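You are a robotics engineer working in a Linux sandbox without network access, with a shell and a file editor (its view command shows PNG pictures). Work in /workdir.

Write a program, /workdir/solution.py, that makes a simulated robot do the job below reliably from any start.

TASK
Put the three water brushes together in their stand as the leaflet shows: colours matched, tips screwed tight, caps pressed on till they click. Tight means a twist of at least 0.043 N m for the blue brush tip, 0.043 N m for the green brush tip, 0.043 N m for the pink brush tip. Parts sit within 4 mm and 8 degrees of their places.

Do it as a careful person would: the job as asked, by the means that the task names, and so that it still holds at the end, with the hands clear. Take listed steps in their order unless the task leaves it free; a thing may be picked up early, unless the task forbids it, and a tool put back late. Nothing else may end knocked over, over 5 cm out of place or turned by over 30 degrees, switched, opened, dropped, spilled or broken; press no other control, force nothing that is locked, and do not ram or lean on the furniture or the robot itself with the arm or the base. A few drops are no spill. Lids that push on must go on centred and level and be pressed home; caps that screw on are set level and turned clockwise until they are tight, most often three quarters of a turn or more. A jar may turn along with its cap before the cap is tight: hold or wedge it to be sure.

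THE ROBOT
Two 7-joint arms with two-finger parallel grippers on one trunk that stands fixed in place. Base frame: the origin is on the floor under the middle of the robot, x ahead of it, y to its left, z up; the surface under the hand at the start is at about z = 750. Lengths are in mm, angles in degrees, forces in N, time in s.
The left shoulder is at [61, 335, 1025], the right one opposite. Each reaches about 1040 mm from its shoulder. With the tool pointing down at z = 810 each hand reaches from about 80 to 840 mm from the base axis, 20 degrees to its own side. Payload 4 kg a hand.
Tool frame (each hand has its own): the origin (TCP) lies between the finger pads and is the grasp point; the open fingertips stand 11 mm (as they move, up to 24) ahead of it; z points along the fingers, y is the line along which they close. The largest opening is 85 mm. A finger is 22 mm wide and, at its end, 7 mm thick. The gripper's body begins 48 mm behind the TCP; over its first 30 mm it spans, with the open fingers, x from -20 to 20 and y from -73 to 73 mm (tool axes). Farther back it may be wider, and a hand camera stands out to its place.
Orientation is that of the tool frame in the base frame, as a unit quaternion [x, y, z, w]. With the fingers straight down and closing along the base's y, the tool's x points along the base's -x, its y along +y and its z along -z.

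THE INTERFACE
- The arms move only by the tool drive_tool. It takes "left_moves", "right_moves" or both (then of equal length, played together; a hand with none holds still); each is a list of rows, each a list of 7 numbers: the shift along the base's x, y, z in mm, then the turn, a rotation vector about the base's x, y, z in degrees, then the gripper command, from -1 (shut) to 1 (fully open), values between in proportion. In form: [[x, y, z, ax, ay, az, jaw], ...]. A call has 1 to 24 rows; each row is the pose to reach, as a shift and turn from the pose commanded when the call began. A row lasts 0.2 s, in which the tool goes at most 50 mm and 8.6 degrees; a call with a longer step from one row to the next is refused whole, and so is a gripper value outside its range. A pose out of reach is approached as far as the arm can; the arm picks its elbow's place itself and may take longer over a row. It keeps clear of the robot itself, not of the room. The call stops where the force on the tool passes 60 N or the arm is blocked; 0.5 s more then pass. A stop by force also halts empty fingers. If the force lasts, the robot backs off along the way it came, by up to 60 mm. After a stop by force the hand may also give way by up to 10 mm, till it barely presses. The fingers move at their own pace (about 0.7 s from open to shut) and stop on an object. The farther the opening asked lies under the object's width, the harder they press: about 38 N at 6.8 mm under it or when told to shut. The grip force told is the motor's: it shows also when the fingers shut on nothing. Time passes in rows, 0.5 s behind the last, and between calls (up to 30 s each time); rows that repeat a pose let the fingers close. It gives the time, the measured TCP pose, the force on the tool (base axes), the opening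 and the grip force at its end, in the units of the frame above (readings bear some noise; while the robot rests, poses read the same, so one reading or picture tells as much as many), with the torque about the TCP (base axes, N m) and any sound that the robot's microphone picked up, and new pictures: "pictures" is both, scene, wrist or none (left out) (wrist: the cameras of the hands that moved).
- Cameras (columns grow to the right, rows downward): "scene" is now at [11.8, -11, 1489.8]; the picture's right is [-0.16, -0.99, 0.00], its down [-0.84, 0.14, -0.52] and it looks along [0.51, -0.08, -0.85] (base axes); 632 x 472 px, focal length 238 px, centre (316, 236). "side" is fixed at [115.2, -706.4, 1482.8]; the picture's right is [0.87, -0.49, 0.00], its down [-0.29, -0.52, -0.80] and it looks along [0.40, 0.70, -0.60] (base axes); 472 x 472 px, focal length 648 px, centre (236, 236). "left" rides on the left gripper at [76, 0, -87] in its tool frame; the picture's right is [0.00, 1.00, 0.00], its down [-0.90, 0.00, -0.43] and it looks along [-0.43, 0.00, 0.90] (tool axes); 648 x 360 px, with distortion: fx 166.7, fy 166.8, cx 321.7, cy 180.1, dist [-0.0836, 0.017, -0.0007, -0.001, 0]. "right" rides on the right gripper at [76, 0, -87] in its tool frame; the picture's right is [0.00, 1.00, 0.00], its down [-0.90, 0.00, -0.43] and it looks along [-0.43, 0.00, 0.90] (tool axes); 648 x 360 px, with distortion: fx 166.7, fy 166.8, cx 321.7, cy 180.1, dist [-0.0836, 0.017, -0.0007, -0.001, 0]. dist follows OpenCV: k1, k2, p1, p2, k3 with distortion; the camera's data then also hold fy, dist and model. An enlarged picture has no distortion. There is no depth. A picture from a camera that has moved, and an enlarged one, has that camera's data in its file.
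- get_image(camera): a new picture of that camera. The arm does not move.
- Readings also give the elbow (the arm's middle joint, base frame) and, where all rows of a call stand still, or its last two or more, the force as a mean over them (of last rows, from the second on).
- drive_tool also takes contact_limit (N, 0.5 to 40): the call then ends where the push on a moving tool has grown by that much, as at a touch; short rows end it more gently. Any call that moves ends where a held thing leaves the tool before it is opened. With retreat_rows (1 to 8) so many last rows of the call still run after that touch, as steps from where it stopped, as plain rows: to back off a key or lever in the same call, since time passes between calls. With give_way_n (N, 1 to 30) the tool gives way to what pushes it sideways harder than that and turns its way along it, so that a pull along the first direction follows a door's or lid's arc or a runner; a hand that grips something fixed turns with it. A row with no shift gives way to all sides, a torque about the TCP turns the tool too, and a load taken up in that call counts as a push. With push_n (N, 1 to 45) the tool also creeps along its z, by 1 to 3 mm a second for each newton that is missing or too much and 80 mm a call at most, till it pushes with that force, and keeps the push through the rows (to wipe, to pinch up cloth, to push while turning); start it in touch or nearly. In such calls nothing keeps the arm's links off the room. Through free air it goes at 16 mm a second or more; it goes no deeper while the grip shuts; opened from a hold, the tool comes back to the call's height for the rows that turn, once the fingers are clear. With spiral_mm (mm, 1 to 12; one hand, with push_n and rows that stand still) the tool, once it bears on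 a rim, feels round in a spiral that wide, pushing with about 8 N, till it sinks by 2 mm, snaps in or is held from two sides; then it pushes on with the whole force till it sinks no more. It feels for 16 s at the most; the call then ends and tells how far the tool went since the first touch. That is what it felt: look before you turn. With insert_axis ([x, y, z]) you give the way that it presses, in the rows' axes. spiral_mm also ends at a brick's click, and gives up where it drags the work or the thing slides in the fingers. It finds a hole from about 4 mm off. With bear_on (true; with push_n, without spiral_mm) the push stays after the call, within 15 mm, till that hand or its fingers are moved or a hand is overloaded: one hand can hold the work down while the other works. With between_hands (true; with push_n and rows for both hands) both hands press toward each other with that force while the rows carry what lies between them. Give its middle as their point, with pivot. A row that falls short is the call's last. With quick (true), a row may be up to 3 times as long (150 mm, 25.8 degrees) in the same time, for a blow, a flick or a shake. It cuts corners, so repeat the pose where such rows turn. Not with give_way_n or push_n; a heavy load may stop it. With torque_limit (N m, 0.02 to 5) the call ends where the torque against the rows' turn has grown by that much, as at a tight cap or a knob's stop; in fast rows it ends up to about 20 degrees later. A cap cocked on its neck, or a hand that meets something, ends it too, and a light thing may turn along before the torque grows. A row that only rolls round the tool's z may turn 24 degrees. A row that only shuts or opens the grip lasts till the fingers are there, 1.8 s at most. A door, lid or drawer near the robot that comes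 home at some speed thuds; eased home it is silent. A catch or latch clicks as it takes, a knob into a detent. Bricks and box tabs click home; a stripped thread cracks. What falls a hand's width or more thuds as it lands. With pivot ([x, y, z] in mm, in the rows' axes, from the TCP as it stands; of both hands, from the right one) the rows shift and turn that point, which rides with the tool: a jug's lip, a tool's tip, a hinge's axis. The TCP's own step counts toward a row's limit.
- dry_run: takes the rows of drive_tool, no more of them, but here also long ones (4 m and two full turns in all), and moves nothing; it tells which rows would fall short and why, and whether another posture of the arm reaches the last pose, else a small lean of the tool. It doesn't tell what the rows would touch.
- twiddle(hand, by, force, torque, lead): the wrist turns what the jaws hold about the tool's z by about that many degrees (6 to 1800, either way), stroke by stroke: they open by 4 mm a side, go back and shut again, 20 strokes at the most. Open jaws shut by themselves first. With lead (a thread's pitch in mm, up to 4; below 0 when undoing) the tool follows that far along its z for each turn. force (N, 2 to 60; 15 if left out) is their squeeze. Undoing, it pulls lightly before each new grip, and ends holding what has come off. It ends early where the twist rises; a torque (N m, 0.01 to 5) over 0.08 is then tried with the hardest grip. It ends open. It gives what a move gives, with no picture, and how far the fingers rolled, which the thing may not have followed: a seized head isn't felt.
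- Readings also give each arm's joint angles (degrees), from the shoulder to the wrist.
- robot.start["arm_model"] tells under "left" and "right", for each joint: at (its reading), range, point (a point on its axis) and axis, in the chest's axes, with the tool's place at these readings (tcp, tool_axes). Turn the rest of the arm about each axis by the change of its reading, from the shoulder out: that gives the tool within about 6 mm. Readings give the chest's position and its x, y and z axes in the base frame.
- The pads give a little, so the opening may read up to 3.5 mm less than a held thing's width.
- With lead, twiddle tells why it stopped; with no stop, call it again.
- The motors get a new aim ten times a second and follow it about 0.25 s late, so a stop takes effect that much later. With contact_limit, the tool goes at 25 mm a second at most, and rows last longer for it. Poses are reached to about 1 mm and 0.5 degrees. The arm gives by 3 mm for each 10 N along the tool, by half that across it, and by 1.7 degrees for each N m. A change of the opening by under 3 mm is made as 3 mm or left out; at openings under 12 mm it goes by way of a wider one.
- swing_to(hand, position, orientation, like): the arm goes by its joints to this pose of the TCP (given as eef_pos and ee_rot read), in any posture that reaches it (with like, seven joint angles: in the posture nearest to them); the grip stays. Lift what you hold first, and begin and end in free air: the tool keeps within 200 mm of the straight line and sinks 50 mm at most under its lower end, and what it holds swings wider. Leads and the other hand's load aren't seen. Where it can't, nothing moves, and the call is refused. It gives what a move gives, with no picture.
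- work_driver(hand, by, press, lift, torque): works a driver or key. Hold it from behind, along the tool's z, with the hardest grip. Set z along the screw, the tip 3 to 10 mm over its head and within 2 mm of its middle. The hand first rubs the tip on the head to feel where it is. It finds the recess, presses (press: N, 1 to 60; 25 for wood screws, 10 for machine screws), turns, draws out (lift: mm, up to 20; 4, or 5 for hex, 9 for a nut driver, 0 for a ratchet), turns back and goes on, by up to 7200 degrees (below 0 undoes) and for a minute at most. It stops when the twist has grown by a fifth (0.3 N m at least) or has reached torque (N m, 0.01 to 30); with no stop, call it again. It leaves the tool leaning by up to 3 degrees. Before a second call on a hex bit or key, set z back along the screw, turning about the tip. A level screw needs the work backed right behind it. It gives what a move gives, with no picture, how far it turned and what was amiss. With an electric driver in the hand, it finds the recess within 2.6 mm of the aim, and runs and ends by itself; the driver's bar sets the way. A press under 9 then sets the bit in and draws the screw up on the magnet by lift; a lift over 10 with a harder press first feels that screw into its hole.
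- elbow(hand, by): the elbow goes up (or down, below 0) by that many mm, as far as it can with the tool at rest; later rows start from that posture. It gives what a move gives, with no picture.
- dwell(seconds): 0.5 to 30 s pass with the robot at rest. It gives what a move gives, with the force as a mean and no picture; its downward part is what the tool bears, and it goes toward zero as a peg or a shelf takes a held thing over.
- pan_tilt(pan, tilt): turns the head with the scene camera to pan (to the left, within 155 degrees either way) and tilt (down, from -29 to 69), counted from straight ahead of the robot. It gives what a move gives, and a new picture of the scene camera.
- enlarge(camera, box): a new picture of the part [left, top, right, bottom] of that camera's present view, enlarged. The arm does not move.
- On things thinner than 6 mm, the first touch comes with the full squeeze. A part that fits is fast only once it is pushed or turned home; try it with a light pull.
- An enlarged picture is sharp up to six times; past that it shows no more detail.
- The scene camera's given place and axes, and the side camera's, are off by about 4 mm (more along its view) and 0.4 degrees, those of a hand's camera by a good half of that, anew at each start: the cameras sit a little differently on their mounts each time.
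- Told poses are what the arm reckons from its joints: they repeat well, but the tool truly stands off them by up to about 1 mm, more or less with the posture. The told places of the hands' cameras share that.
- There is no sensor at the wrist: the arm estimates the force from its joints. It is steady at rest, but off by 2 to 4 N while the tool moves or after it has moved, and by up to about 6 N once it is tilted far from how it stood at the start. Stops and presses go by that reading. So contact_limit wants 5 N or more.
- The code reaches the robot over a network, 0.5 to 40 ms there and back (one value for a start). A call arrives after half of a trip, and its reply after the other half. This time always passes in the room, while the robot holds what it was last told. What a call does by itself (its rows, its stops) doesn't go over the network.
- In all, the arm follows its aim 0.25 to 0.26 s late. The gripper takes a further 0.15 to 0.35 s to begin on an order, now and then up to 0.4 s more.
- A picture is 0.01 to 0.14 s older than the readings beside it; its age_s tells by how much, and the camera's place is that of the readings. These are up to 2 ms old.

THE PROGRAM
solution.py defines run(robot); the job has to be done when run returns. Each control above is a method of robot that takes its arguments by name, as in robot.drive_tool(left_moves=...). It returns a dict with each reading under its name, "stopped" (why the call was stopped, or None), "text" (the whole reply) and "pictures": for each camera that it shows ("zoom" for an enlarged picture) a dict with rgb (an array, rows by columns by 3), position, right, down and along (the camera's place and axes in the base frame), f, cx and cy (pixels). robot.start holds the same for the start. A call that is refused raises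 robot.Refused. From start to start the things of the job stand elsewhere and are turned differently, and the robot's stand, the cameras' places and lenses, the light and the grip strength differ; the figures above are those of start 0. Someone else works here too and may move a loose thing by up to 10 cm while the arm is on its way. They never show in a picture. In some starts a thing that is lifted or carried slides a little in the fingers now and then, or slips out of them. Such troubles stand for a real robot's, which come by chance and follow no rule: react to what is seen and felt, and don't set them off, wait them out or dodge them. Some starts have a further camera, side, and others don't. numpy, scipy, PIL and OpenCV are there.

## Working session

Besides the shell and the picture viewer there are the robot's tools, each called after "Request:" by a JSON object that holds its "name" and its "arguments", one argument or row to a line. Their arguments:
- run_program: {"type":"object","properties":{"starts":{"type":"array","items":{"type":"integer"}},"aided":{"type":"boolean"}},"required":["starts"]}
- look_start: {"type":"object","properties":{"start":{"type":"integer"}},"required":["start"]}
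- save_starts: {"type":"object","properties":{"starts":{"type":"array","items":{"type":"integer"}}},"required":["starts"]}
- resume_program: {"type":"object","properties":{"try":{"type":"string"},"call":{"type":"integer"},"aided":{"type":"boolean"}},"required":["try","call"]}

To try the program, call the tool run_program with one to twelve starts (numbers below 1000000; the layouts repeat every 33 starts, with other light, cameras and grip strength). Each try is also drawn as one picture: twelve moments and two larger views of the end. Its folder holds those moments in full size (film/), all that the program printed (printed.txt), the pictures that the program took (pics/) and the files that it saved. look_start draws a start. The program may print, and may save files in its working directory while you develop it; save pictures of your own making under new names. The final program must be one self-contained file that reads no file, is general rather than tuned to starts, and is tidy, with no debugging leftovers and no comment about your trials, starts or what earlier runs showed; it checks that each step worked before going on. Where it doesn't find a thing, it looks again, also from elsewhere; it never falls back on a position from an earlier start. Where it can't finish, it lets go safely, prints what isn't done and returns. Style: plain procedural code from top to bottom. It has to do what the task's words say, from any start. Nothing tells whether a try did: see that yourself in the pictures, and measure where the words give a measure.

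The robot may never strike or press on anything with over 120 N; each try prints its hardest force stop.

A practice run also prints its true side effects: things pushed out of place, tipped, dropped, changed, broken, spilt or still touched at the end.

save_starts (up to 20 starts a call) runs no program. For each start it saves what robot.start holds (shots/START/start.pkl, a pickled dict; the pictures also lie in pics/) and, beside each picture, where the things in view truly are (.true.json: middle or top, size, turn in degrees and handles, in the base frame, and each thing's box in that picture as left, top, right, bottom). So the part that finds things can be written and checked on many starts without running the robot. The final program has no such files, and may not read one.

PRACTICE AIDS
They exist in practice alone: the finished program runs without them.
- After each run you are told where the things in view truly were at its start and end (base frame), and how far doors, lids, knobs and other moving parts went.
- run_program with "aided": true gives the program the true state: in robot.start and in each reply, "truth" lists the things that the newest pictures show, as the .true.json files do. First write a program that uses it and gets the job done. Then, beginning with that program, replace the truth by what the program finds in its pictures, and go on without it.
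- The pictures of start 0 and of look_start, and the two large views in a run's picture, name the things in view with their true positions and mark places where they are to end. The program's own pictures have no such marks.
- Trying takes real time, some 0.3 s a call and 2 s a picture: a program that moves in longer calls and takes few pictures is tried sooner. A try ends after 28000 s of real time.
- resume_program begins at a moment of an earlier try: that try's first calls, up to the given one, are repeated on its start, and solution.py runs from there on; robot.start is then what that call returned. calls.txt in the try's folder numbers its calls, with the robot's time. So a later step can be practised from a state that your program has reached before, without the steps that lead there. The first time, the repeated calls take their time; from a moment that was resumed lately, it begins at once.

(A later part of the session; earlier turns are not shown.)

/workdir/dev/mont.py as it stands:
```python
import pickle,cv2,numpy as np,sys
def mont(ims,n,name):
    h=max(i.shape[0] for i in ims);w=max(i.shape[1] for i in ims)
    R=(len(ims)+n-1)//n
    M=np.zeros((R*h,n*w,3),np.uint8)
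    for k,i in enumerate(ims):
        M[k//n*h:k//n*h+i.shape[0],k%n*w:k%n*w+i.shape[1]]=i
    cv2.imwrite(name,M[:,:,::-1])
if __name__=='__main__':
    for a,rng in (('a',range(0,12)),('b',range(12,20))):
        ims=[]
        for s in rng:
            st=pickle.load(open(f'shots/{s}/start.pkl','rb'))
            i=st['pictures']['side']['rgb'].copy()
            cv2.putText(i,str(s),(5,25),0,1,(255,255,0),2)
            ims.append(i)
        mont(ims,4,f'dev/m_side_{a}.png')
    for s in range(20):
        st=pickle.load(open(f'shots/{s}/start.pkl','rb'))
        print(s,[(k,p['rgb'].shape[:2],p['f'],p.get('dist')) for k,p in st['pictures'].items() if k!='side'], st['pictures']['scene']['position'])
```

View /workdir/dev/o.png

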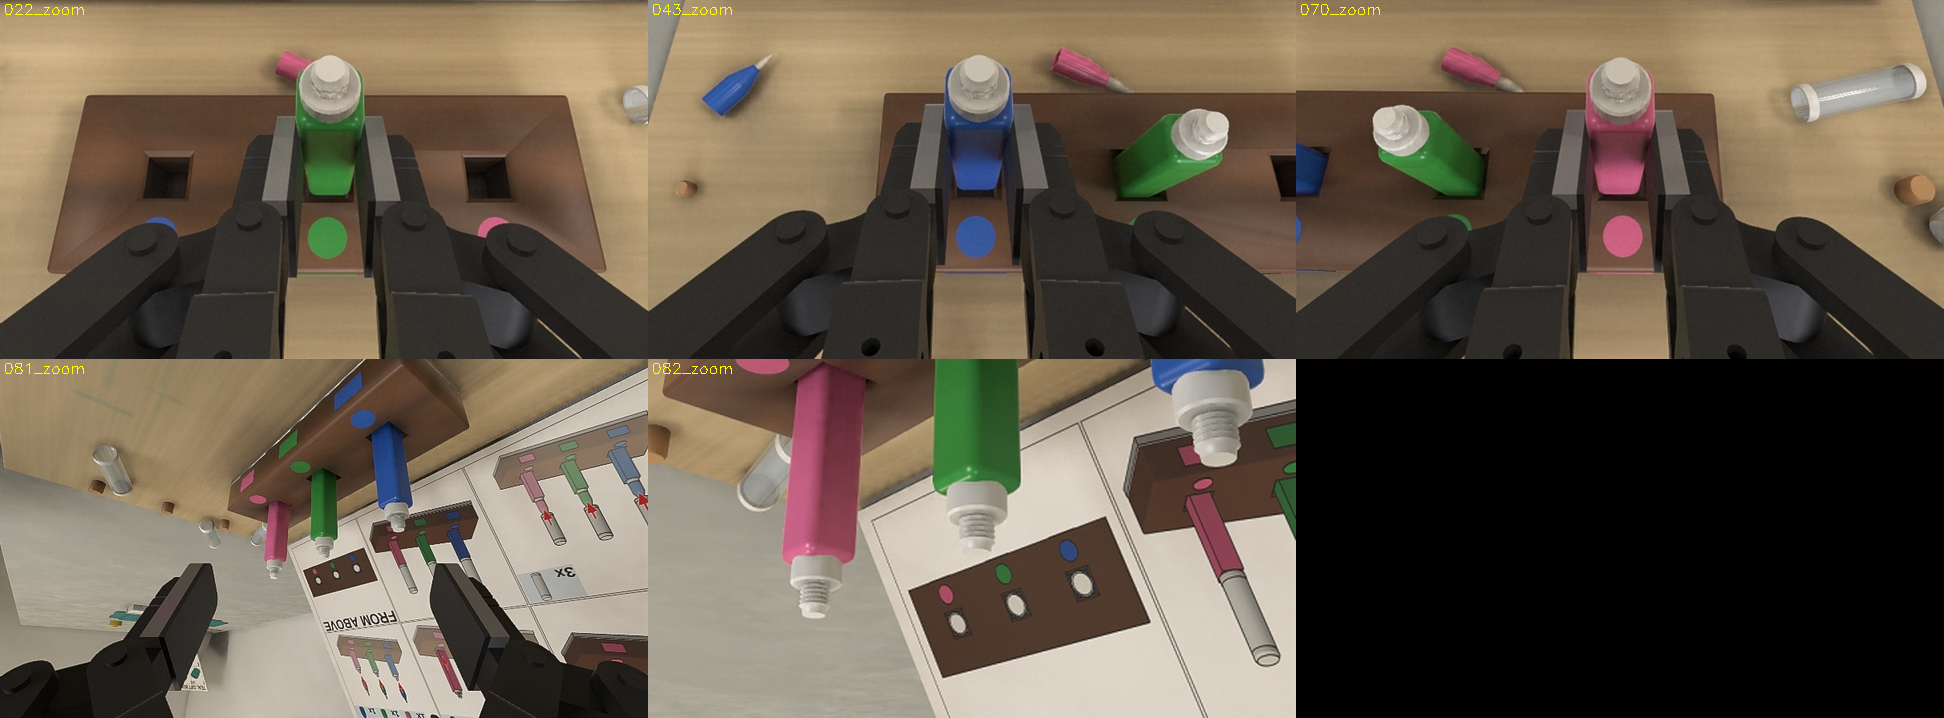

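```bash
cd /workdir && ls -la . dev dev/src runs && wc -l dev/src/*.py
```

```text
.:
total 60
drwxr-xr-x  7 agent agent  4096 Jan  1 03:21 .
drwxr-xr-x 22 root  root   4096 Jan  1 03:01 ..
drwxr-xr-x  3 agent agent  4096 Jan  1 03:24 dev
-rw-r--r--  1 agent agent   662 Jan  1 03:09 lay.py
drwxr-xr-x  2 agent agent  4096 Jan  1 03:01 pics
drwxr-xr-x 20 agent agent  4096 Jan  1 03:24 runs
drwxr-xr-x 22 agent agent  4096 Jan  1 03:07 shots
-rw-r--r--  1 agent agent 23954 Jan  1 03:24 solution.py
drwxr-xr-x  3 agent agent  4096 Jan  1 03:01 start0

dev:
total 11512
drwxr-xr-x 3 agent agent    4096 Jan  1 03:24 .
drwxr-xr-x 7 agent agent    4096 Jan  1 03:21 ..
-rw-r--r-- 1 agent agent    1987 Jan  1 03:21 exp0.py
-rw-r--r-- 1 agent agent    2843 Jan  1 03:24 exp1.py
-rw-r--r-- 1 agent agent     473 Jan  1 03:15 f.py
-rw-r--r-- 1 agent agent    1005 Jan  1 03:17 h.py
-rw-r--r-- 1 agent agent     923 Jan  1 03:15 k.py
-rw-r--r-- 1 agent agent    3230 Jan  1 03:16 kin0.py
-rw-r--r-- 1 agent agent    2026 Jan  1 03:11 lib0.py
-rw-r--r-- 1 agent agent     585 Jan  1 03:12 m.py
-rw-r--r-- 1 agent agent 4212607 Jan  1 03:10 m_side_a.png
-rw-r--r-- 1 agent agent 2802803 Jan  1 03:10 m_side_b.png
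-rw-r--r-- 1 agent agent     897 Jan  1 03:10 mont.py
-rw-r--r-- 1 agent agent 1491794 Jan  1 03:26 o.png
-rw-r--r-- 1 agent agent 3219007 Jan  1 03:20 o2.png
drwxr-xr-x 2 agent agent    4096 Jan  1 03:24 src
-rw-r--r-- 1 agent agent    1016 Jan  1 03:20 tv.py

dev/src:
total 36
drwxr-xr-x 2 agent agent 4096 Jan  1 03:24 .
drwxr-xr-x 3 agent agent 4096 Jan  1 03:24 ..
-rw-r--r-- 1 agent agent 2970 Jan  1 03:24 10_head.py
-rw-r--r-- 1 agent agent 1919 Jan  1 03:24 15_things.py
-rw-r--r-- 1 agent agent 8348 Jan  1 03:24 20_arms.py
-rw-r--r-- 1 agent agent 7511 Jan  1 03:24 30_move.py

runs:
total 80
drwxr-xr-x 20 agent agent 4096 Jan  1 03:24 .
drwxr-xr-x  7 agent agent 4096 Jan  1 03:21 ..
drwxr-xr-x  4 agent agent 4096 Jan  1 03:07 002_start0
drwxr-xr-x  4 agent agent 4096 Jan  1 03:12 003_start0
drwxr-xr-x  4 agent agent 4096 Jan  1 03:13 004_start0
drwxr-xr-x  4 agent agent 4096 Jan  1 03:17 005_start0
drwxr-xr-x  4 agent agent 4096 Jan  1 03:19 006_start0
drwxr-xr-x  4 agent agent 4096 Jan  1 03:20 006_start10
drwxr-xr-x  4 agent agent 4096 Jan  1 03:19 006_start11
drwxr-xr-x  4 agent agent 4096 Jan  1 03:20 006_start13
drwxr-xr-x  4 agent agent 4096 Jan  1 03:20 006_start15
drwxr-xr-x  4 agent agent 4096 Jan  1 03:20 006_start17
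drwxr-xr-x  4 agent agent 4096 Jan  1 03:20 006_start18
drwxr-xr-x  4 agent agent 4096 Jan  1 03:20 006_start19
drwxr-xr-x  4 agent agent 4096 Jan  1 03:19 006_start2
drwxr-xr-x  4 agent agent 4096 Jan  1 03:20 006_start3
drwxr-xr-x  4 agent agent 4096 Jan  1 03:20 006_start5
drwxr-xr-x  4 agent agent 4096 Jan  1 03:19 006_start8
drwxr-xr-x  4 agent agent 4096 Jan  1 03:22 007_start0
drwxr-xr-x  4 agent agent 4096 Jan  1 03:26 008_start0
  103 dev/src/10_head.py
   46 dev/src/15_things.py
  169 dev/src/20_arms.py
  156 dev/src/30_move.py
  474 total
```

```bash
cd /workdir && cat dev/src/10_head.py dev/src/15_things.py dev/src/20_arms.py
```

```text
"""Puts three water brushes together in their stand: barrels, then tips, then caps.

Lengths are in mm, angles in degrees, places in the base frame unless a name says otherwise.
A part's own frame has its origin in its lower end and its z toward its upper end.
"""
import cv2
import numpy as np
from scipy import ndimage
from scipy.spatial.transform import Rotation

HANDS = ("left", "right")
OTHER = {"left": "right", "right": "left"}
SIDE = {"left": 1, "right": -1}
COLOURS = ("blue", "green", "pink")
EX, EY, UP = np.eye(3)

# The gripper.
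FULL_OPENING = 85.2
FINGER_END = 24.4
HAND_CAMERA = np.array([76.0, 0.0, -87.0])


class Setback(Exception):
    """A step did not work; the message says what was seen or felt."""


# ---------------------------------------------------------------- geometry

def unit(v):
    v = np.asarray(v, float)
    return v / np.linalg.norm(v, axis=-1, keepdims=True)


def norm(v):
    return np.linalg.norm(v, axis=-1)


def heading(degrees):
    a = np.radians(degrees)
    return np.stack([np.cos(a), np.sin(a), 0.0 * a], -1)


def bearing(v):
    return np.degrees(np.arctan2(v[..., 1], v[..., 0]))


def angle_between(a, b):
    return np.degrees(np.arccos(np.clip(np.sum(unit(a) * unit(b), -1), -1, 1)))


def turn(axis, degrees):
    """Rotation matrices about one axis."""
    x, y, z = unit(axis)
    k = np.array([[0, -z, y], [z, 0, -x], [-y, x, 0]])
    a = np.radians(np.asarray(degrees, float))[..., None, None]
    return np.eye(3) + np.sin(a) * k + (1 - np.cos(a)) * (k @ k)


def rotvec(R):
    return Rotation.from_matrix(R).as_rotvec(degrees=True)


def from_rotvec(v):
    return Rotation.from_rotvec(v, degrees=True).as_matrix()


def frame(z, x):
    """Axes with the given z, and x as near to the given one as can be."""
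    z = unit(z)
    x = unit(x - z * np.sum(x * z, -1, keepdims=True))
    return np.stack([x, np.cross(z, x), z], -1)


def upright(axis):
    """The least rotation that makes this axis point up."""
    k = np.cross(axis, UP)
    return turn(k, angle_between(axis, UP)) if norm(k) > 1e-9 else np.eye(3)


def box(p, R, half):
    return {"p": np.asarray(p, float), "R": R, "half": np.asarray(half, float)}


def rod(p, R, radius, low, high):
    """A cylinder round the z of frame (p, R), from height low to height high."""
    return box(p + R[:, 2] * (low + high) / 2, R, [radius, (high - low) / 2])


def distance(points, solid):
    """Signed distance of points from a box or a rod."""
    d = np.abs((points - solid["p"]) @ solid["R"])
    if len(solid["half"]) == 2:
        d = np.stack([np.hypot(d[..., 0], d[..., 1]), d[..., 2]], -1)
    d = d - solid["half"]
    return norm(np.maximum(d, 0)) + np.minimum(d.max(-1), 0)


def clearance(centres, radii, solids):
    """Least gap between each set of balls and the solids."""
    gap = np.full(centres.shape[:-2], 999.0)
    for solid in solids:
        gap = np.minimum(gap, (distance(centres, solid) - radii).min(-1))
    return gap


# ---------------------------------------------------------------- the things of the set

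BOARD_WIDTH, BOARD_DEPTH, BOARD_THICKNESS = 460.0, 520.0, 12.0
LEAFLET_FOOT, LEAFLET_WIDTH, LEAFLET_LENGTH, LEAFLET_LEAN = 320.0, 420.0, 324.0, 35.0
STAND_HALF = np.array([36.0, 105.0, 18.0])
SOCKET_PITCH = 65.0
LENGTHS = {"barrel": 99.0, "cap": 61.0, "blue": 39.0, "green": 43.0, "pink": 46.0}


def length(part):
    return LENGTHS[part["colour"] if part["kind"] == "tip" else part["kind"]]


def part_solids(part):
    p, R = part["p"], part["R"]
    if part["kind"] == "barrel":
        return [box(p + 42 * R[:, 2], R, [8, 8, 42]), rod(p, R, 6.5, 84, 91), rod(p, R, 4, 91, 99)]
    if part["kind"] == "tip":
        return [rod(p, R, 6.5, 0, 20), rod(p, R, 4.5, 20, 28), rod(p, R, 2.3, 28, length(part))]
    return [rod(p, R, 9.3, 0, length(part))]


def leaflet_solid(job):
    """The leaflet and the easel behind it."""
    board = job["board"]
    R = board["R"] @ turn(EY, LEAFLET_LEAN)
    half = np.array([75, LEAFLET_WIDTH / 2 + 3, LEAFLET_LENGTH / 2 + 3])
    return box(board["p"] + LEAFLET_FOOT * board["R"][:, 0] + R @ [half[0] - 4, 0, half[2]], R, half)


def room_solids(job, without=None):
    """Everything known to be in the way, but for what is held and the part named."""
    solids = [box([0, 0, job["table_z"] - 500], np.eye(3), [3000, 3000, 500])]
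    board, stand = job["board"], job["stand"]
    if board is not None:
        half = np.array([BOARD_DEPTH, BOARD_WIDTH, BOARD_THICKNESS]) / 2
        solids += [box(board["p"] + board["R"] @ (half * [1, 0, -1]), board["R"], half), leaflet_solid(job)]
    if stand is not None:
        solids.append(box(stand["p"] - STAND_HALF[2] * UP, stand["R"], STAND_HALF))
    solids += job["pegs"]
    for part in job["parts"]:
        if part is not without and part["state"] not in ("held", "lost"):
            solids += part_solids(part)
    return solids


# ---------------------------------------------------------------- the arms' kinematics

def learn_arm(start, hand):
    """The arm's joints and tool as they stand with all joint angles at zero."""
    model = start["arm_model"][hand]
    points = np.array(list(model["point"]) + [model["tcp"]], float)
    axes = np.array(model["axis"], float)
    tool = np.array(model["tool_axes"], float).T
    for i in range(7):
        R = turn(axes[i], -model["at"][i])
        points[i + 1:] = (points[i + 1:] - points[i]) @ R.T + points[i]
        axes[i + 1:] = axes[i + 1:] @ R.T
        tool = R @ tool
    return {"points": points + start["chest position"], "axes": np.round(axes), "tool": np.round(tool),
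            "range": np.array(model["range"], float)}


def chain(arm, q):
    """For rows of joint angles: the joints' places (the last is the TCP), their axes, the tool's axes."""
    q = np.atleast_2d(q)
    R = np.broadcast_to(np.eye(3), (len(q), 3, 3))
    places, axes = [np.broadcast_to(arm["points"][0], (len(q), 3))], []
    for i in range(7):
        axes.append(R @ arm["axes"][i])
        R = R @ turn(arm["axes"][i], q[:, i])
        places.append(places[-1] + R @ (arm["points"][i + 1] - arm["points"][i]))
    return np.stack(places, 1), np.stack(axes, 1), R @ arm["tool"]


def follow(arm, q, p, R, steps=5):
    """Moves postures by the least joint motion till the tool is at (p, R); also tells which get there."""
    q = np.array(np.atleast_2d(q), float)
    for _ in range(steps):
        places, axes, tool = chain(arm, q)
        miss = np.c_[(p - places[:, 7]) / 300, np.radians(rotvec(R @ tool.transpose(0, 2, 1)))]
        J = np.concatenate([np.cross(axes, places[:, 7:] - places[:, :7]) / 300, axes], 2)
        step = J @ np.linalg.solve(J.transpose(0, 2, 1) @ J + 1e-4 * np.eye(6), miss[..., None])
        q += np.degrees(np.clip(step[..., 0], -0.4, 0.4))
    return q, (norm(miss) < 0.004) & (joint_room(arm, q) > 2)


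def joint_room(arm, q):
    """Degrees that the joint nearest to its end has left."""
    return np.minimum(q - arm["range"][:, 0], arm["range"][:, 1] - q).min(-1)


def postures(arm, p, R, swivels=(-55, -35, -17, 0, 17, 35, 55)):
    """Elbow-up postures for many tool poses: (which pose, joint angles)."""
    p, R = np.reshape(p, (-1, 3)), np.reshape(R, (-1, 3, 3))
    heights = arm["points"][[1, 3, 5, 7], 2]
    upper, fore, hand = np.diff(heights)
    wrist = p - hand * R[:, :, 2] - np.r_[arm["points"][0, :2], heights[0]]
    which = np.repeat(np.flatnonzero((norm(wrist) < upper + fore - 4) & (norm(wrist) > 250)), len(swivels))
    swivel = np.radians(np.resize(swivels, len(which)))[:, None]
    wrist, span = wrist[which], norm(wrist[which])[:, None]
    axes = frame(wrist, UP + 0.01 * EX)
    along = (upper ** 2 - fore ** 2 + span ** 2) / (2 * span)
    out = np.cos(swivel) * axes[:, :, 0] + np.sin(swivel) * axes[:, :, 1]
    elbow = along * axes[:, :, 2] + np.sqrt(upper ** 2 - along ** 2) * out
    found = []
    for shoulder in (1, -1):
        q1, q2 = bearing(shoulder * elbow), shoulder * angle_between(elbow, UP)
        R2 = turn(UP, q1) @ turn(EY, q2)
        forearm = np.einsum("nji,nj->ni", R2, wrist - elbow)
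        q3, q4 = bearing(forearm), angle_between(forearm, UP)
        rest = (R2 @ turn(UP, q3) @ turn(EY, q4)).transpose(0, 2, 1) @ R[which] @ arm["tool"].T
        for bend in (1, -1):
            q5, q6 = bearing(bend * rest[:, :, 2]), bend * angle_between(rest[:, :, 2], UP)
            q7 = bearing(bend * rest[:, 2] * [-1, 1, 1])
            found.append(np.c_[q1, q2, q3, q4, q5, q6, q7] * arm["axes"].sum(1))
    which, q = np.tile(which, 4), np.concatenate(found)
    keep = joint_room(arm, q) > 4
    if not keep.any():
        return which[keep], q[keep]
    which = which[keep]
    q, reached = follow(arm, q[keep], p[which], R[which], 4)
    return which[reached], q[reached]


def awkwardness(arm, q):
    """Cost of postures near a joint's end, with a straight wrist or elbow, or with the elbow swung low."""
    q = np.atleast_2d(q)
    return (4 * np.maximum(22 - joint_room(arm, q), 0) + 3 * np.maximum(25 - np.abs(q[:, 5]), 0)
            + 2 * np.maximum(35 - q[:, 3], 0) + 0.5 * np.maximum(np.abs(q[:, 1]) - 55, 0)
            + 1.5 * np.maximum(12 - np.abs(q[:, 1]), 0) + 0.15 * np.abs(q[:, 0]) + 0.1 * np.abs(q[:, 4]))


def joint_travel(q0, q1):
    d = np.abs(q1 - q0) * [1.3, 1.3, 1.2, 1.2, 1.0, 1.0, 0.8]
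    return 0.6 * d.max(-1) + 0.4 * norm(d)


# ---------------------------------------------------------------- the robot's outline

def finger_end(opening):
    """How far the fingertips stand ahead of the TCP."""
    return FINGER_END - 57 + np.sqrt(57 ** 2 - (opening / 2 - 6.4) ** 2)


def hand_balls(opening, fine=False):
    """Balls (x, y, z, radius; tool frame) that cover the hand; fine ones follow the fingers closely."""
    y, z = opening / 2, finger_end(opening)
    if fine:
        finger = [(x, y + 3.5, z - back, 3.5) for x in (-8, -3, 3, 8) for back in (3.2, 8, 14, 20, 27, 34)]
        finger += [(x, y + 9.5 + 0.3 * back, z - 9.5 - back, 3.5) for x in (-4.5, 4.5) for back in (0, 5, 10, 16, 22)]
        finger += [(x, y + out, z - back, 9) for x in (-5, 5) for out, back in ((8, 42), (18, 42), (27, 47))]
        finger += [(x, 0.6 * y + 37, z - 64, 12) for x in (-3, 3)] + [(x, 14, -62, 15) for x in (-6, 6)]
    else:
        finger = [(0, y + 4, z - 10, 13), (0, y + 7, z - 27, 14), (0, y + 19, z - 47, 19), (0, 0.6 * y + 35, z - 66, 18),
                  (0, 16, -68, 25)]
    finger = np.array(finger + [(0, 0.25 * y + 50, z - 90, 16), (0, 22, -85, 24), (58, 28, -151, 28)], float)
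    body = [(0, 0, -back, 42) for back in (122, 150, 185, 220, 255)]
    body += [(-42, 0, -92, 19), (-42, 0, -110, 19), (80, 0, -97, 22), (52, 0, -113, 13), (58, 0, -151, 28)]
    return np.concatenate([finger, finger * [1, -1, 1, 1], body])


def arm_balls(arm, q, tool_balls):
    """Centres and radii of balls that cover the arm and what is fixed to its tool."""
    places, _, R = chain(arm, q)
    links = [places[:, 1] + t * (places[:, 3] - places[:, 1]) for t in np.linspace(0.3, 1, 5)]
    links += [places[:, 3] + t * (places[:, 5] - places[:, 3]) for t in np.linspace(0.2, 1, 5)]
    tool = places[:, 7:] + tool_balls[:, :3] @ R.transpose(0, 2, 1)
    return np.concatenate([np.stack(links, 1), tool], 1), np.r_[[56] * 5, [50] * 4, 58, tool_balls[:, 3]]


def ball_gap(centres, radii, other_centres, other_radii):
    """Least gap between each set of balls and one other set."""
    square = (centres ** 2).sum(-1)[..., None] + (other_centres ** 2).sum(-1) - 2 * centres @ other_centres.T
    return (np.sqrt(np.maximum(square, 0)) - radii[:, None] - other_radii).min((-1, -2))


def trunk_solids(job):
    """The mast, the head and the arms' feet."""
    solids = [rod(np.array([-40.0, 0, 0]), np.eye(3), 45, 700, 1450), rod(np.zeros(3), np.eye(3), 110, 1420, 1580)]
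    for hand in HANDS:
        shoulder = job["arm"][hand]["points"][1]
        solids.append(rod(shoulder, np.eye(3), 55, -300, 50))
    return solids


def tool_balls(job, hand):
    """The hand as it is now, with what it holds."""
    balls = hand_balls(job["now"][hand + "_width"])
    part = job["held"].get(hand)
    if part is not None:
        heights = np.linspace(6, length(part) - 6, 5)[:, None]
        balls = np.r_[balls, np.c_[part["grip_p"] + heights * part["grip_R"][:, 2], np.full(5, 11.0)]]
    return balls


def other_arm_balls(job, hand):
    other = OTHER[hand]
    centres, radii = arm_balls(job["arm"][other], joints(job, other), tool_balls(job, other))
    return centres[0], radii


def free_room(job, hand, q, balls, others=None):
    """Least gap of postures to the room, the trunk and (unless others is False) the other arm."""
    centres, radii = arm_balls(job["arm"][hand], q, balls)
    gap = np.minimum(clearance(centres[:, 9:], radii[9:], room_solids(job)),
                     clearance(centres[:, 4:], radii[4:], trunk_solids(job)) - 15)
    gap = np.minimum(gap, (centres[:, :9, 2] - radii[:9]).min(1) - job["table_z"] - 60)
    if job["board"] is not None:
        gap = np.minimum(gap, clearance(centres[:, :9], radii[:9], [leaflet_solid(job)]))
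    if others is not False:
        gap = np.minimum(gap, ball_gap(centres, radii, *(others or other_arm_balls(job, hand))) - 20)
    return gap
```

```bash
cd /workdir && cat dev/src/30_move.py dev/exp1.py
```

```text
# ---------------------------------------------------------------- moving

def note(job, reply):
    """Keeps the newest readings."""
    job["now"].update({name: value for name, value in reply.items() if name != "pictures"})
    return reply


def joints(job, hand):
    return np.array(job["now"][hand + "_joint angles"], float)


def tool_pose(job, hand):
    now = job["now"]
    return np.array(now[hand + "_eef_pos"], float), Rotation.from_quat(now[hand + "_ee_rot"]).as_matrix()


def jaw_for(opening):
    return float(np.clip(2 * opening / FULL_OPENING - 1, -1, 1))


def set_jaw(job, hand, opening):
    """Drives the fingers to an opening and returns the opening that they reach."""
    job["jaw"][hand] = jaw_for(opening)
    note(job, job["robot"].drive_tool(**{hand + "_moves": [[0, 0, 0, 0, 0, 0, job["jaw"][hand]]]}))
    return job["now"][hand + "_width"]


def drive(job, hand, p, R=None, step=25.0, rest=0, **options):
    """Moves the tool in a straight line, by step mm a row; returns the last reply."""
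    p0, R0 = job["aim"][hand]
    R = R0 if R is None else R
    shift, swing = p - p0, rotvec(R @ R0.T)
    count = int(max(norm(shift) / step, norm(swing) / 6)) + 1
    calls = -(-count // (24 - rest))
    count = -(-count // calls)
    shares = np.minimum(np.arange(1, count + rest + 1), count)[:, None] / (count * calls)
    rows = np.c_[shares * shift, shares * swing, np.full(len(shares), job["jaw"][hand])].tolist()
    for call in range(calls):
        reply = note(job, job["robot"].drive_tool(**{hand + "_moves": rows}, **options))
        if reply["stopped"]:
            break
    at, axes = tool_pose(job, hand)
    if reply["stopped"] or norm(at - p) > 6 or norm(rotvec(axes @ R.T)) > 3:
        share = (at - p0) @ shift / max(shift @ shift, 1e-6)
        on_line = p0 + share * shift, from_rotvec(np.clip(share, 0, 1) * swing) @ R0
        close = norm(at - on_line[0]) < 2.5 and norm(rotvec(axes @ on_line[1].T)) < 1.5
        job["aim"][hand] = on_line if close else (at, axes)
    else:
        job["aim"][hand] = p, R
    return reply


def shift_tool(job, hand, shift, **options):
    return drive(job, hand, job["aim"][hand][0] + shift, **options)


def between(q0, q1, count):
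    return q0[..., None, :] + np.linspace(0, 1, count)[:, None] * (q1 - q0)[..., None, :]


def find_way(job, hand, goal, margin=18.0):
    """Postures that lead to the goal through free air, keeping the tool near its straight line."""
    arm, start, balls = job["arm"][hand], joints(job, hand), tool_balls(job, hand)
    ends = chain(arm, [start, goal])[0][:, 7]
    end_gaps = np.minimum(free_room(job, hand, [start, goal], balls) - 1.5, margin)
    straight_weight = 1.0 if job["held"].get(hand) is not None else 0.25
    random = np.random.default_rng(len(job["now"]["text"]) + int(job["now"]["time_s"] * 10))
    for tries, spread, stops in ((1, 0, 1), (120, 14, 2), (250, 28, 2), (400, 45, 3)):
        ways = np.repeat(between(start, goal, stops + 2)[None], tries, 0)
        ways[:, 1:-1] += spread * (random.normal(size=(tries, 1, 7)) + 0.5 * random.normal(size=(tries, stops, 7)))
        if spread:
            pulled = ways[:tries * 2 // 3, 1:-1]
            wanted = between(ends[0], ends[1], stops + 2)[1:-1] + random.uniform(0, 5 * spread, (len(pulled), 1, 1)) * UP
            pulled[:] = bring_tcp(arm, pulled.reshape(-1, 7), wanted.reshape(-1, 3)).reshape(pulled.shape)
        ways = ways[(joint_room(arm, ways[:, 1:-1]) > 2).all(1)]
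        path = between(ways[:, :-1], ways[:, 1:], 6).reshape(len(ways), -1, 7)
        tcp = chain(arm, path.reshape(-1, 7))[0][:, 7].reshape(len(ways), -1, 3)
        detour = norm(np.diff(tcp, axis=1)).sum(1) - norm(ends[1] - ends[0])
        cost = joint_travel(ways[:, :-1], ways[:, 1:]).sum(1) + straight_weight * detour
        if not spread and straight_weight * detour.max(initial=0) > 90:
            continue
        for way in ways[np.argsort(cost)[:150]]:
            path = np.concatenate([between(a, b, int(joint_travel(a, b) / 1.5) + 2) for a, b in zip(way, way[1:])])
            needed = np.minimum(margin, np.minimum(end_gaps[0] + 0.8 * joint_travel(path, start),
                                                   end_gaps[1] + 0.8 * joint_travel(path, goal)))
            if all((free_room(job, hand, path[::n], balls) >= needed[::n]).all() for n in (7, 1)):
                return way if spread else way[[0, -1]]
    raise Setback("no free way for the %s arm" % hand)


def bring_tcp(arm, q, p):
    """Moves postures till the TCP is at p, however the tool points."""
    for _ in range(6):
        places, axes, _ = chain(arm, q)
        J = np.cross(axes, places[:, 7:] - places[:, :7])
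        step = J @ np.linalg.solve(J.transpose(0, 2, 1) @ J + 400 * np.eye(3), (p - places[:, 7])[..., None])
        q = q + np.degrees(np.clip(step[..., 0], -0.3, 0.3))
    return q


def swing_through(job, hand, way):
    """Goes by the joints along the postures, in legs that bulge little."""
    arm = job["arm"][hand]
    for q0, q1 in zip(way, way[1:]):
        tcp = chain(arm, between(q0, q1, 9))[0][:, 7]
        bulge = max(norm(tcp - between(tcp[0], tcp[-1], 9)).max() / 80, (tcp[[0, -1], 2].min() - tcp[:, 2].min()) / 25)
        legs = int(max(np.sqrt(bulge), np.abs(q1 - q0).max() / 150)) + 1
        for q in between(q0, q1, legs + 1)[1:]:
            places, _, R = chain(arm, q)
            try:
                reply = note(job, job["robot"].swing_to(
                    hand=hand, position=places[0, 7].tolist(), like=q.tolist(),
                    orientation=Rotation.from_matrix(R[0]).as_quat().tolist()))
            except job["robot"].Refused:
                return False
            job["aim"][hand] = tool_pose(job, hand) if reply["stopped"] else (places[0, 7], R[0])
            if reply["stopped"]:
                raise Setback("the %s arm was stopped on its way: %s" % (hand, reply["stopped"]))
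            if np.abs(joints(job, hand) - q).max() > 20:
                return False
    return True


def travel(job, hand, goal):
    """Takes the arm to a posture through free air."""
    for margin in (18.0, 26.0, 36.0):
        if joint_travel(joints(job, hand), goal) < 0.7 or swing_through(job, hand, find_way(job, hand, goal, margin)):
            return
        note(job, job["robot"].dwell(seconds=0.5))
    raise Setback("the %s arm did not take the way that was planned" % hand)


def best_posture(job, hand, p, R, extra_cost=0.0, margin=18.0):
    """The easiest free posture for any of the tool poses, and which pose it is."""
    arm = job["arm"][hand]
    which, q = postures(arm, p, R)
    extra_cost = np.broadcast_to(extra_cost, len(np.reshape(p, (-1, 3))))
    cost = extra_cost[which] + awkwardness(arm, q) + 0.4 * joint_travel(joints(job, hand), q)
    order = np.argsort(cost)
    for first in range(0, len(order), 100):
        batch = order[first:first + 100]
        free = batch[free_room(job, hand, q[batch], tool_balls(job, hand)) > margin]
        if len(free):
            return q[free[0]], which[free[0]]
    raise Setback("the %s arm can't reach a pose that is needed" % hand)


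def park(job, hand):
    """Takes the hand to its own side, out of the other's way and out of the head's view."""
    p = np.array([230.0, 560.0 * SIDE[hand], job["table_z"] + 330])
    if norm(tool_pose(job, hand)[0] - p) > 30:
        R = frame(np.tile(-UP, (8, 1)), heading(np.arange(8) * 45.0))
        travel(job, hand, best_posture(job, hand, np.tile(p, (8, 1)), R)[0])

np.set_printoptions(precision=2, suppress=True, linewidth=200)
import pickle
def mkjob(robot):
    job=dict(robot=robot,now={},held={},table_z=750.,board=None,stand=None,pegs=[],parts=[])
    note(job,robot.start)
    st=robot.start if 'arm_model' in robot.start else pickle.load(open('/workdir/shots/0/start.pkl','rb'))
    job['arm']={h:learn_arm(st,h) for h in HANDS}
    job['aim']={h:tool_pose(job,h) for h in HANDS}
    job['jaw']={h:jaw_for(job['now'][h+'_width']-(4 if job['now'][h+'_grip_force']>5 else 0)) for h in HANDS}
    job['board']=dict(p=np.array([305.,0,762]),R=np.eye(3)); job['stand']=dict(p=np.array([520.,0,798]),R=np.eye(3))
    return job
CP=HAND_CAMERA; CA=unit([-0.43,0,0.903]); CD=unit([-0.903,0,-0.43]); CR=EY
def zoom(job,h,P,z=6):
    p,R=tool_pose(job,h); d=R.T@(np.array(P)-p)-CP
    x,y=d@CR/(d@CA),d@CD/(d@CA); r2=x*x+y*y; k=1-0.0836*r2+0.017*r2*r2
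    u,v=321.7+166.7*x*k,180.1+166.8*y*k; w,hh=324/z,180/z
    return job['robot'].enlarge(camera=h,box=[int(u-w),int(v-hh),int(u-w)+int(2*w),int(v-hh)+int(2*hh)])['pictures']['zoom']
def brief(job,r,h):
    print(' | '.join(l.replace(h+'_','') for l in r['text'].split('\n') if not any(k in l for k in ('chest','head pan','elbow','joint angles','joints allow','ee_rot',OTHER[h]+'_')))[:400])
def goto(job,h,p,R): travel(job,h,best_posture(job,h,np.array(p,float),R,margin=5)[0])
def grasp_frame(a,theta,flip=1):
    a=unit(a); up=unit(UP-a*a[2]); t=np.radians(theta)
    return frame(-np.cos(t)*up-np.sin(t)*a,flip*a)
def place_frame(az,theta,flip=1):
    hd=heading(az); t=np.radians(theta)
    return frame(np.cos(t)*hd-np.sin(t)*UP,flip*(np.sin(t)*hd+np.cos(t)*UP))
def observe(job,h,P,az,el=20,dist=220,off=8):
    d=heading(az)*np.cos(np.radians(el+off+25))-UP*np.sin(np.radians(el+off+25))
    v=heading(az)*np.cos(np.radians(el))-UP*np.sin(np.radians(el))
    R=frame(d,-UP); goto(job,h,np.array(P)-v*dist-R@CP,R)
def barrel(job,h,c,yaw,sock,theta=40,az=0,off=(0,0)):
    a=-heading(yaw); g=np.array(c)+a*12
    R=grasp_frame(a,theta); p=g-R[:,2]*14
    set_jaw(job,h,30); goto(job,h,p+[0,0,60],R)
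    drive(job,h,p+UP*14,R)
    r=drive(job,h,p+[0,0,-10],R,step=2,contact_limit=6); brief(job,r,h)
    shift_tool(job,h,2.5*UP)
    p,R=tool_pose(job,h); b=R.T@(np.array(c)-a*49.5-p)
    set_jaw(job,h,12)
    job['held'][h]=dict(kind='barrel',grip_p=b,grip_R=R.T@frame(a,UP))
    shift_tool(job,h,70*UP)
    R=place_frame(az,theta); p=np.array([*sock,798])+[*off,0]-R@b
    goto(job,h,p+[0,0,40],R)
    drive(job,h,p+[0,0,5],R)
    zoom(job,h,[*sock,810],3)
    r=drive(job,h,p+[0,0,-40],R,step=3,contact_limit=8); brief(job,r,h); print('depth',p[2]-tool_pose(job,h)[0][2])
    set_jaw(job,h,30); job['held'][h]=None
    shift_tool(job,h,-R[:,2]*50+[0,0,30])
    job['parts'].append(dict(kind='barrel',p=np.array([*sock,770.]),R=np.eye(3),state='set'))
```

```bash
cd /workdir && tail -n 30 solution.py; tail -n 8 runs/008_start0/calls.txt; ls runs/008_start0 runs/008_start0/pics runs/003_start0/pics; cat dev/m.py dev/tv.py
```

```text
    R=frame(d,-UP); goto(job,h,np.array(P)-v*dist-R@CP,R)
def barrel(job,h,c,yaw,sock,theta=40,az=0,off=(0,0)):
    a=-heading(yaw); g=np.array(c)+a*12
    R=grasp_frame(a,theta); p=g-R[:,2]*14
    set_jaw(job,h,30); goto(job,h,p+[0,0,60],R)
    drive(job,h,p+UP*14,R)
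    r=drive(job,h,p+[0,0,-10],R,step=2,contact_limit=6); brief(job,r,h)
    shift_tool(job,h,2.5*UP)
    p,R=tool_pose(job,h); b=R.T@(np.array(c)-a*49.5-p)
    set_jaw(job,h,12)
    job['held'][h]=dict(kind='barrel',grip_p=b,grip_R=R.T@frame(a,UP))
    shift_tool(job,h,70*UP)
    R=place_frame(az,theta); p=np.array([*sock,798])+[*off,0]-R@b
    goto(job,h,p+[0,0,40],R)
    drive(job,h,p+[0,0,5],R)
    zoom(job,h,[*sock,810],3)
    r=drive(job,h,p+[0,0,-40],R,step=3,contact_limit=8); brief(job,r,h); print('depth',p[2]-tool_pose(job,h)[0][2])
    set_jaw(job,h,30); job['held'][h]=None
    shift_tool(job,h,-R[:,2]*50+[0,0,30])
    job['parts'].append(dict(kind='barrel',p=np.array([*sock,770.]),R=np.eye(3),state='set'))
def run(robot):
    job=mkjob(robot)
    park(job,'left')
    barrel(job,'right',[445,-5,770],89.3,(520,0))
    barrel(job,'right',[395,-5,770],89.3,(520,65),off=(2,0))
    barrel(job,'right',[345,-5,770],89.3,(520,-65),off=(0,2))
    park(job,'right')
    observe(job,'left',[520,0,865],-50)
    zoom(job,'left',[520,0,850],2)
    zoom(job,'left',[520,0,865],6)
55 94.2 s drive_tool
56 95.3 s drive_tool
57 99.5 s swing_to
58 103.7 s swing_to
59 108.0 s swing_to
60 111.7 s swing_to
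61 111.7 s enlarge
62 111.7 s enlarge
runs/003_start0/pics:
000_left.json
000_left.png
000_right.json
000_right.png
000_scene.json
000_scene.png
000_side.json
000_side.png
002_left.json
002_left.png
007_zoom.json
007_zoom.png
008_zoom.json
008_zoom.png
009_zoom.json
009_zoom.png
011_zoom.json
011_zoom.png
013_left.json
013_left.png
014_zoom.json
014_zoom.png
015_zoom.json
015_zoom.png
016_zoom.json
016_zoom.png
019_left.json
019_left.png
020_zoom.json
020_zoom.png
023_zoom.json
023_zoom.png
026_zoom.json
026_zoom.png

runs/008_start0:
calls.txt
film
film.png
pics
printed.txt
solution.py

runs/008_start0/pics:
000_left.json
000_left.png
000_right.json
000_right.png
000_scene.json
000_scene.png
000_side.json
000_side.png
022_zoom.json
022_zoom.png
043_zoom.json
043_zoom.png
070_zoom.json
070_zoom.png
081_zoom.json
081_zoom.png
082_zoom.json
082_zoom.png
import sys,cv2,numpy as np,glob,os
# usage: m.py out ncols files...
out,n=sys.argv[1],int(sys.argv[2]); fs=sys.argv[3:]
ims=[cv2.imread(f) for f in fs]
sc=float(os.environ.get('SC',1))
ims=[cv2.resize(i,None,fx=sc,fy=sc,interpolation=cv2.INTER_AREA if sc<1 else cv2.INTER_CUBIC) for i in ims]
h=max(i.shape[0] for i in ims);w=max(i.shape[1] for i in ims)
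R=(len(ims)+n-1)//n
M=np.zeros((R*h,n*w,3),np.uint8)
for k,i in enumerate(ims):
    cv2.putText(i,os.path.basename(fs[k])[:-4],(3,14),0,.5,(0,255,255),1)
    M[k//n*h:k//n*h+i.shape[0],k%n*w:k%n*w+i.shape[1]]=i
cv2.imwrite(out,M)
import pickle,cv2,numpy as np,sys,glob
sys.path.insert(0,'dev')
from mont import mont
def top(pics,c,yaw,z=768,sc=1):
    a=np.radians(yaw);B=np.array([[np.cos(a),-np.sin(a)],[np.sin(a),np.cos(a)]])
    Y,X=np.meshgrid(np.arange(370,-370,-sc),np.arange(130,-330,-sc))
    P=np.stack([X,Y],-1)@B.T+c[:2];P=np.dstack([P,0*X+z])
    out=np.zeros(X.shape+(3,),'u1')
    for p in pics:
        D=P-p['position'];d=D@p['along'];u=p['cx']+p['f']*(D@p['right'])/d-.5;v=p['cy']+p['f']*(D@p['down'])/d-.5
        H,W=p['rgb'].shape[:2];m=(u>0)&(v>0)&(u<W-1)&(v<H-1)
        out[m]=cv2.remap(p['rgb'],u.astype('f4'),v.astype('f4'),cv2.INTER_LINEAR)[m]
    return out
if __name__=='__main__':
  for name,ss in (('o',(0,2,8,11)),('o2',(15,17,18,19))):
    ims=[]
    for s in ss:
        d=pickle.load(open(f'runs/006_start{s}/survey.pkl','rb'))
        c=np.array(d['board']['centre']);yaw=d['board']['yaw']+90
        ims+=[top(d['scene'],c,yaw),top(d.get('left',[])+d.get('right',[]),c,yaw)]
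    mont(ims,2,f'dev/{name}.png')
```

```bash
cd /workdir && python3 dev/m.py dev/o.png 3 runs/003_start0/pics/0{07,08,09,11,14,15,16,20,23,26}_zoom.png runs/008_start0/pics/08{1,2}_zoom.png
```

```text
(no output)
```

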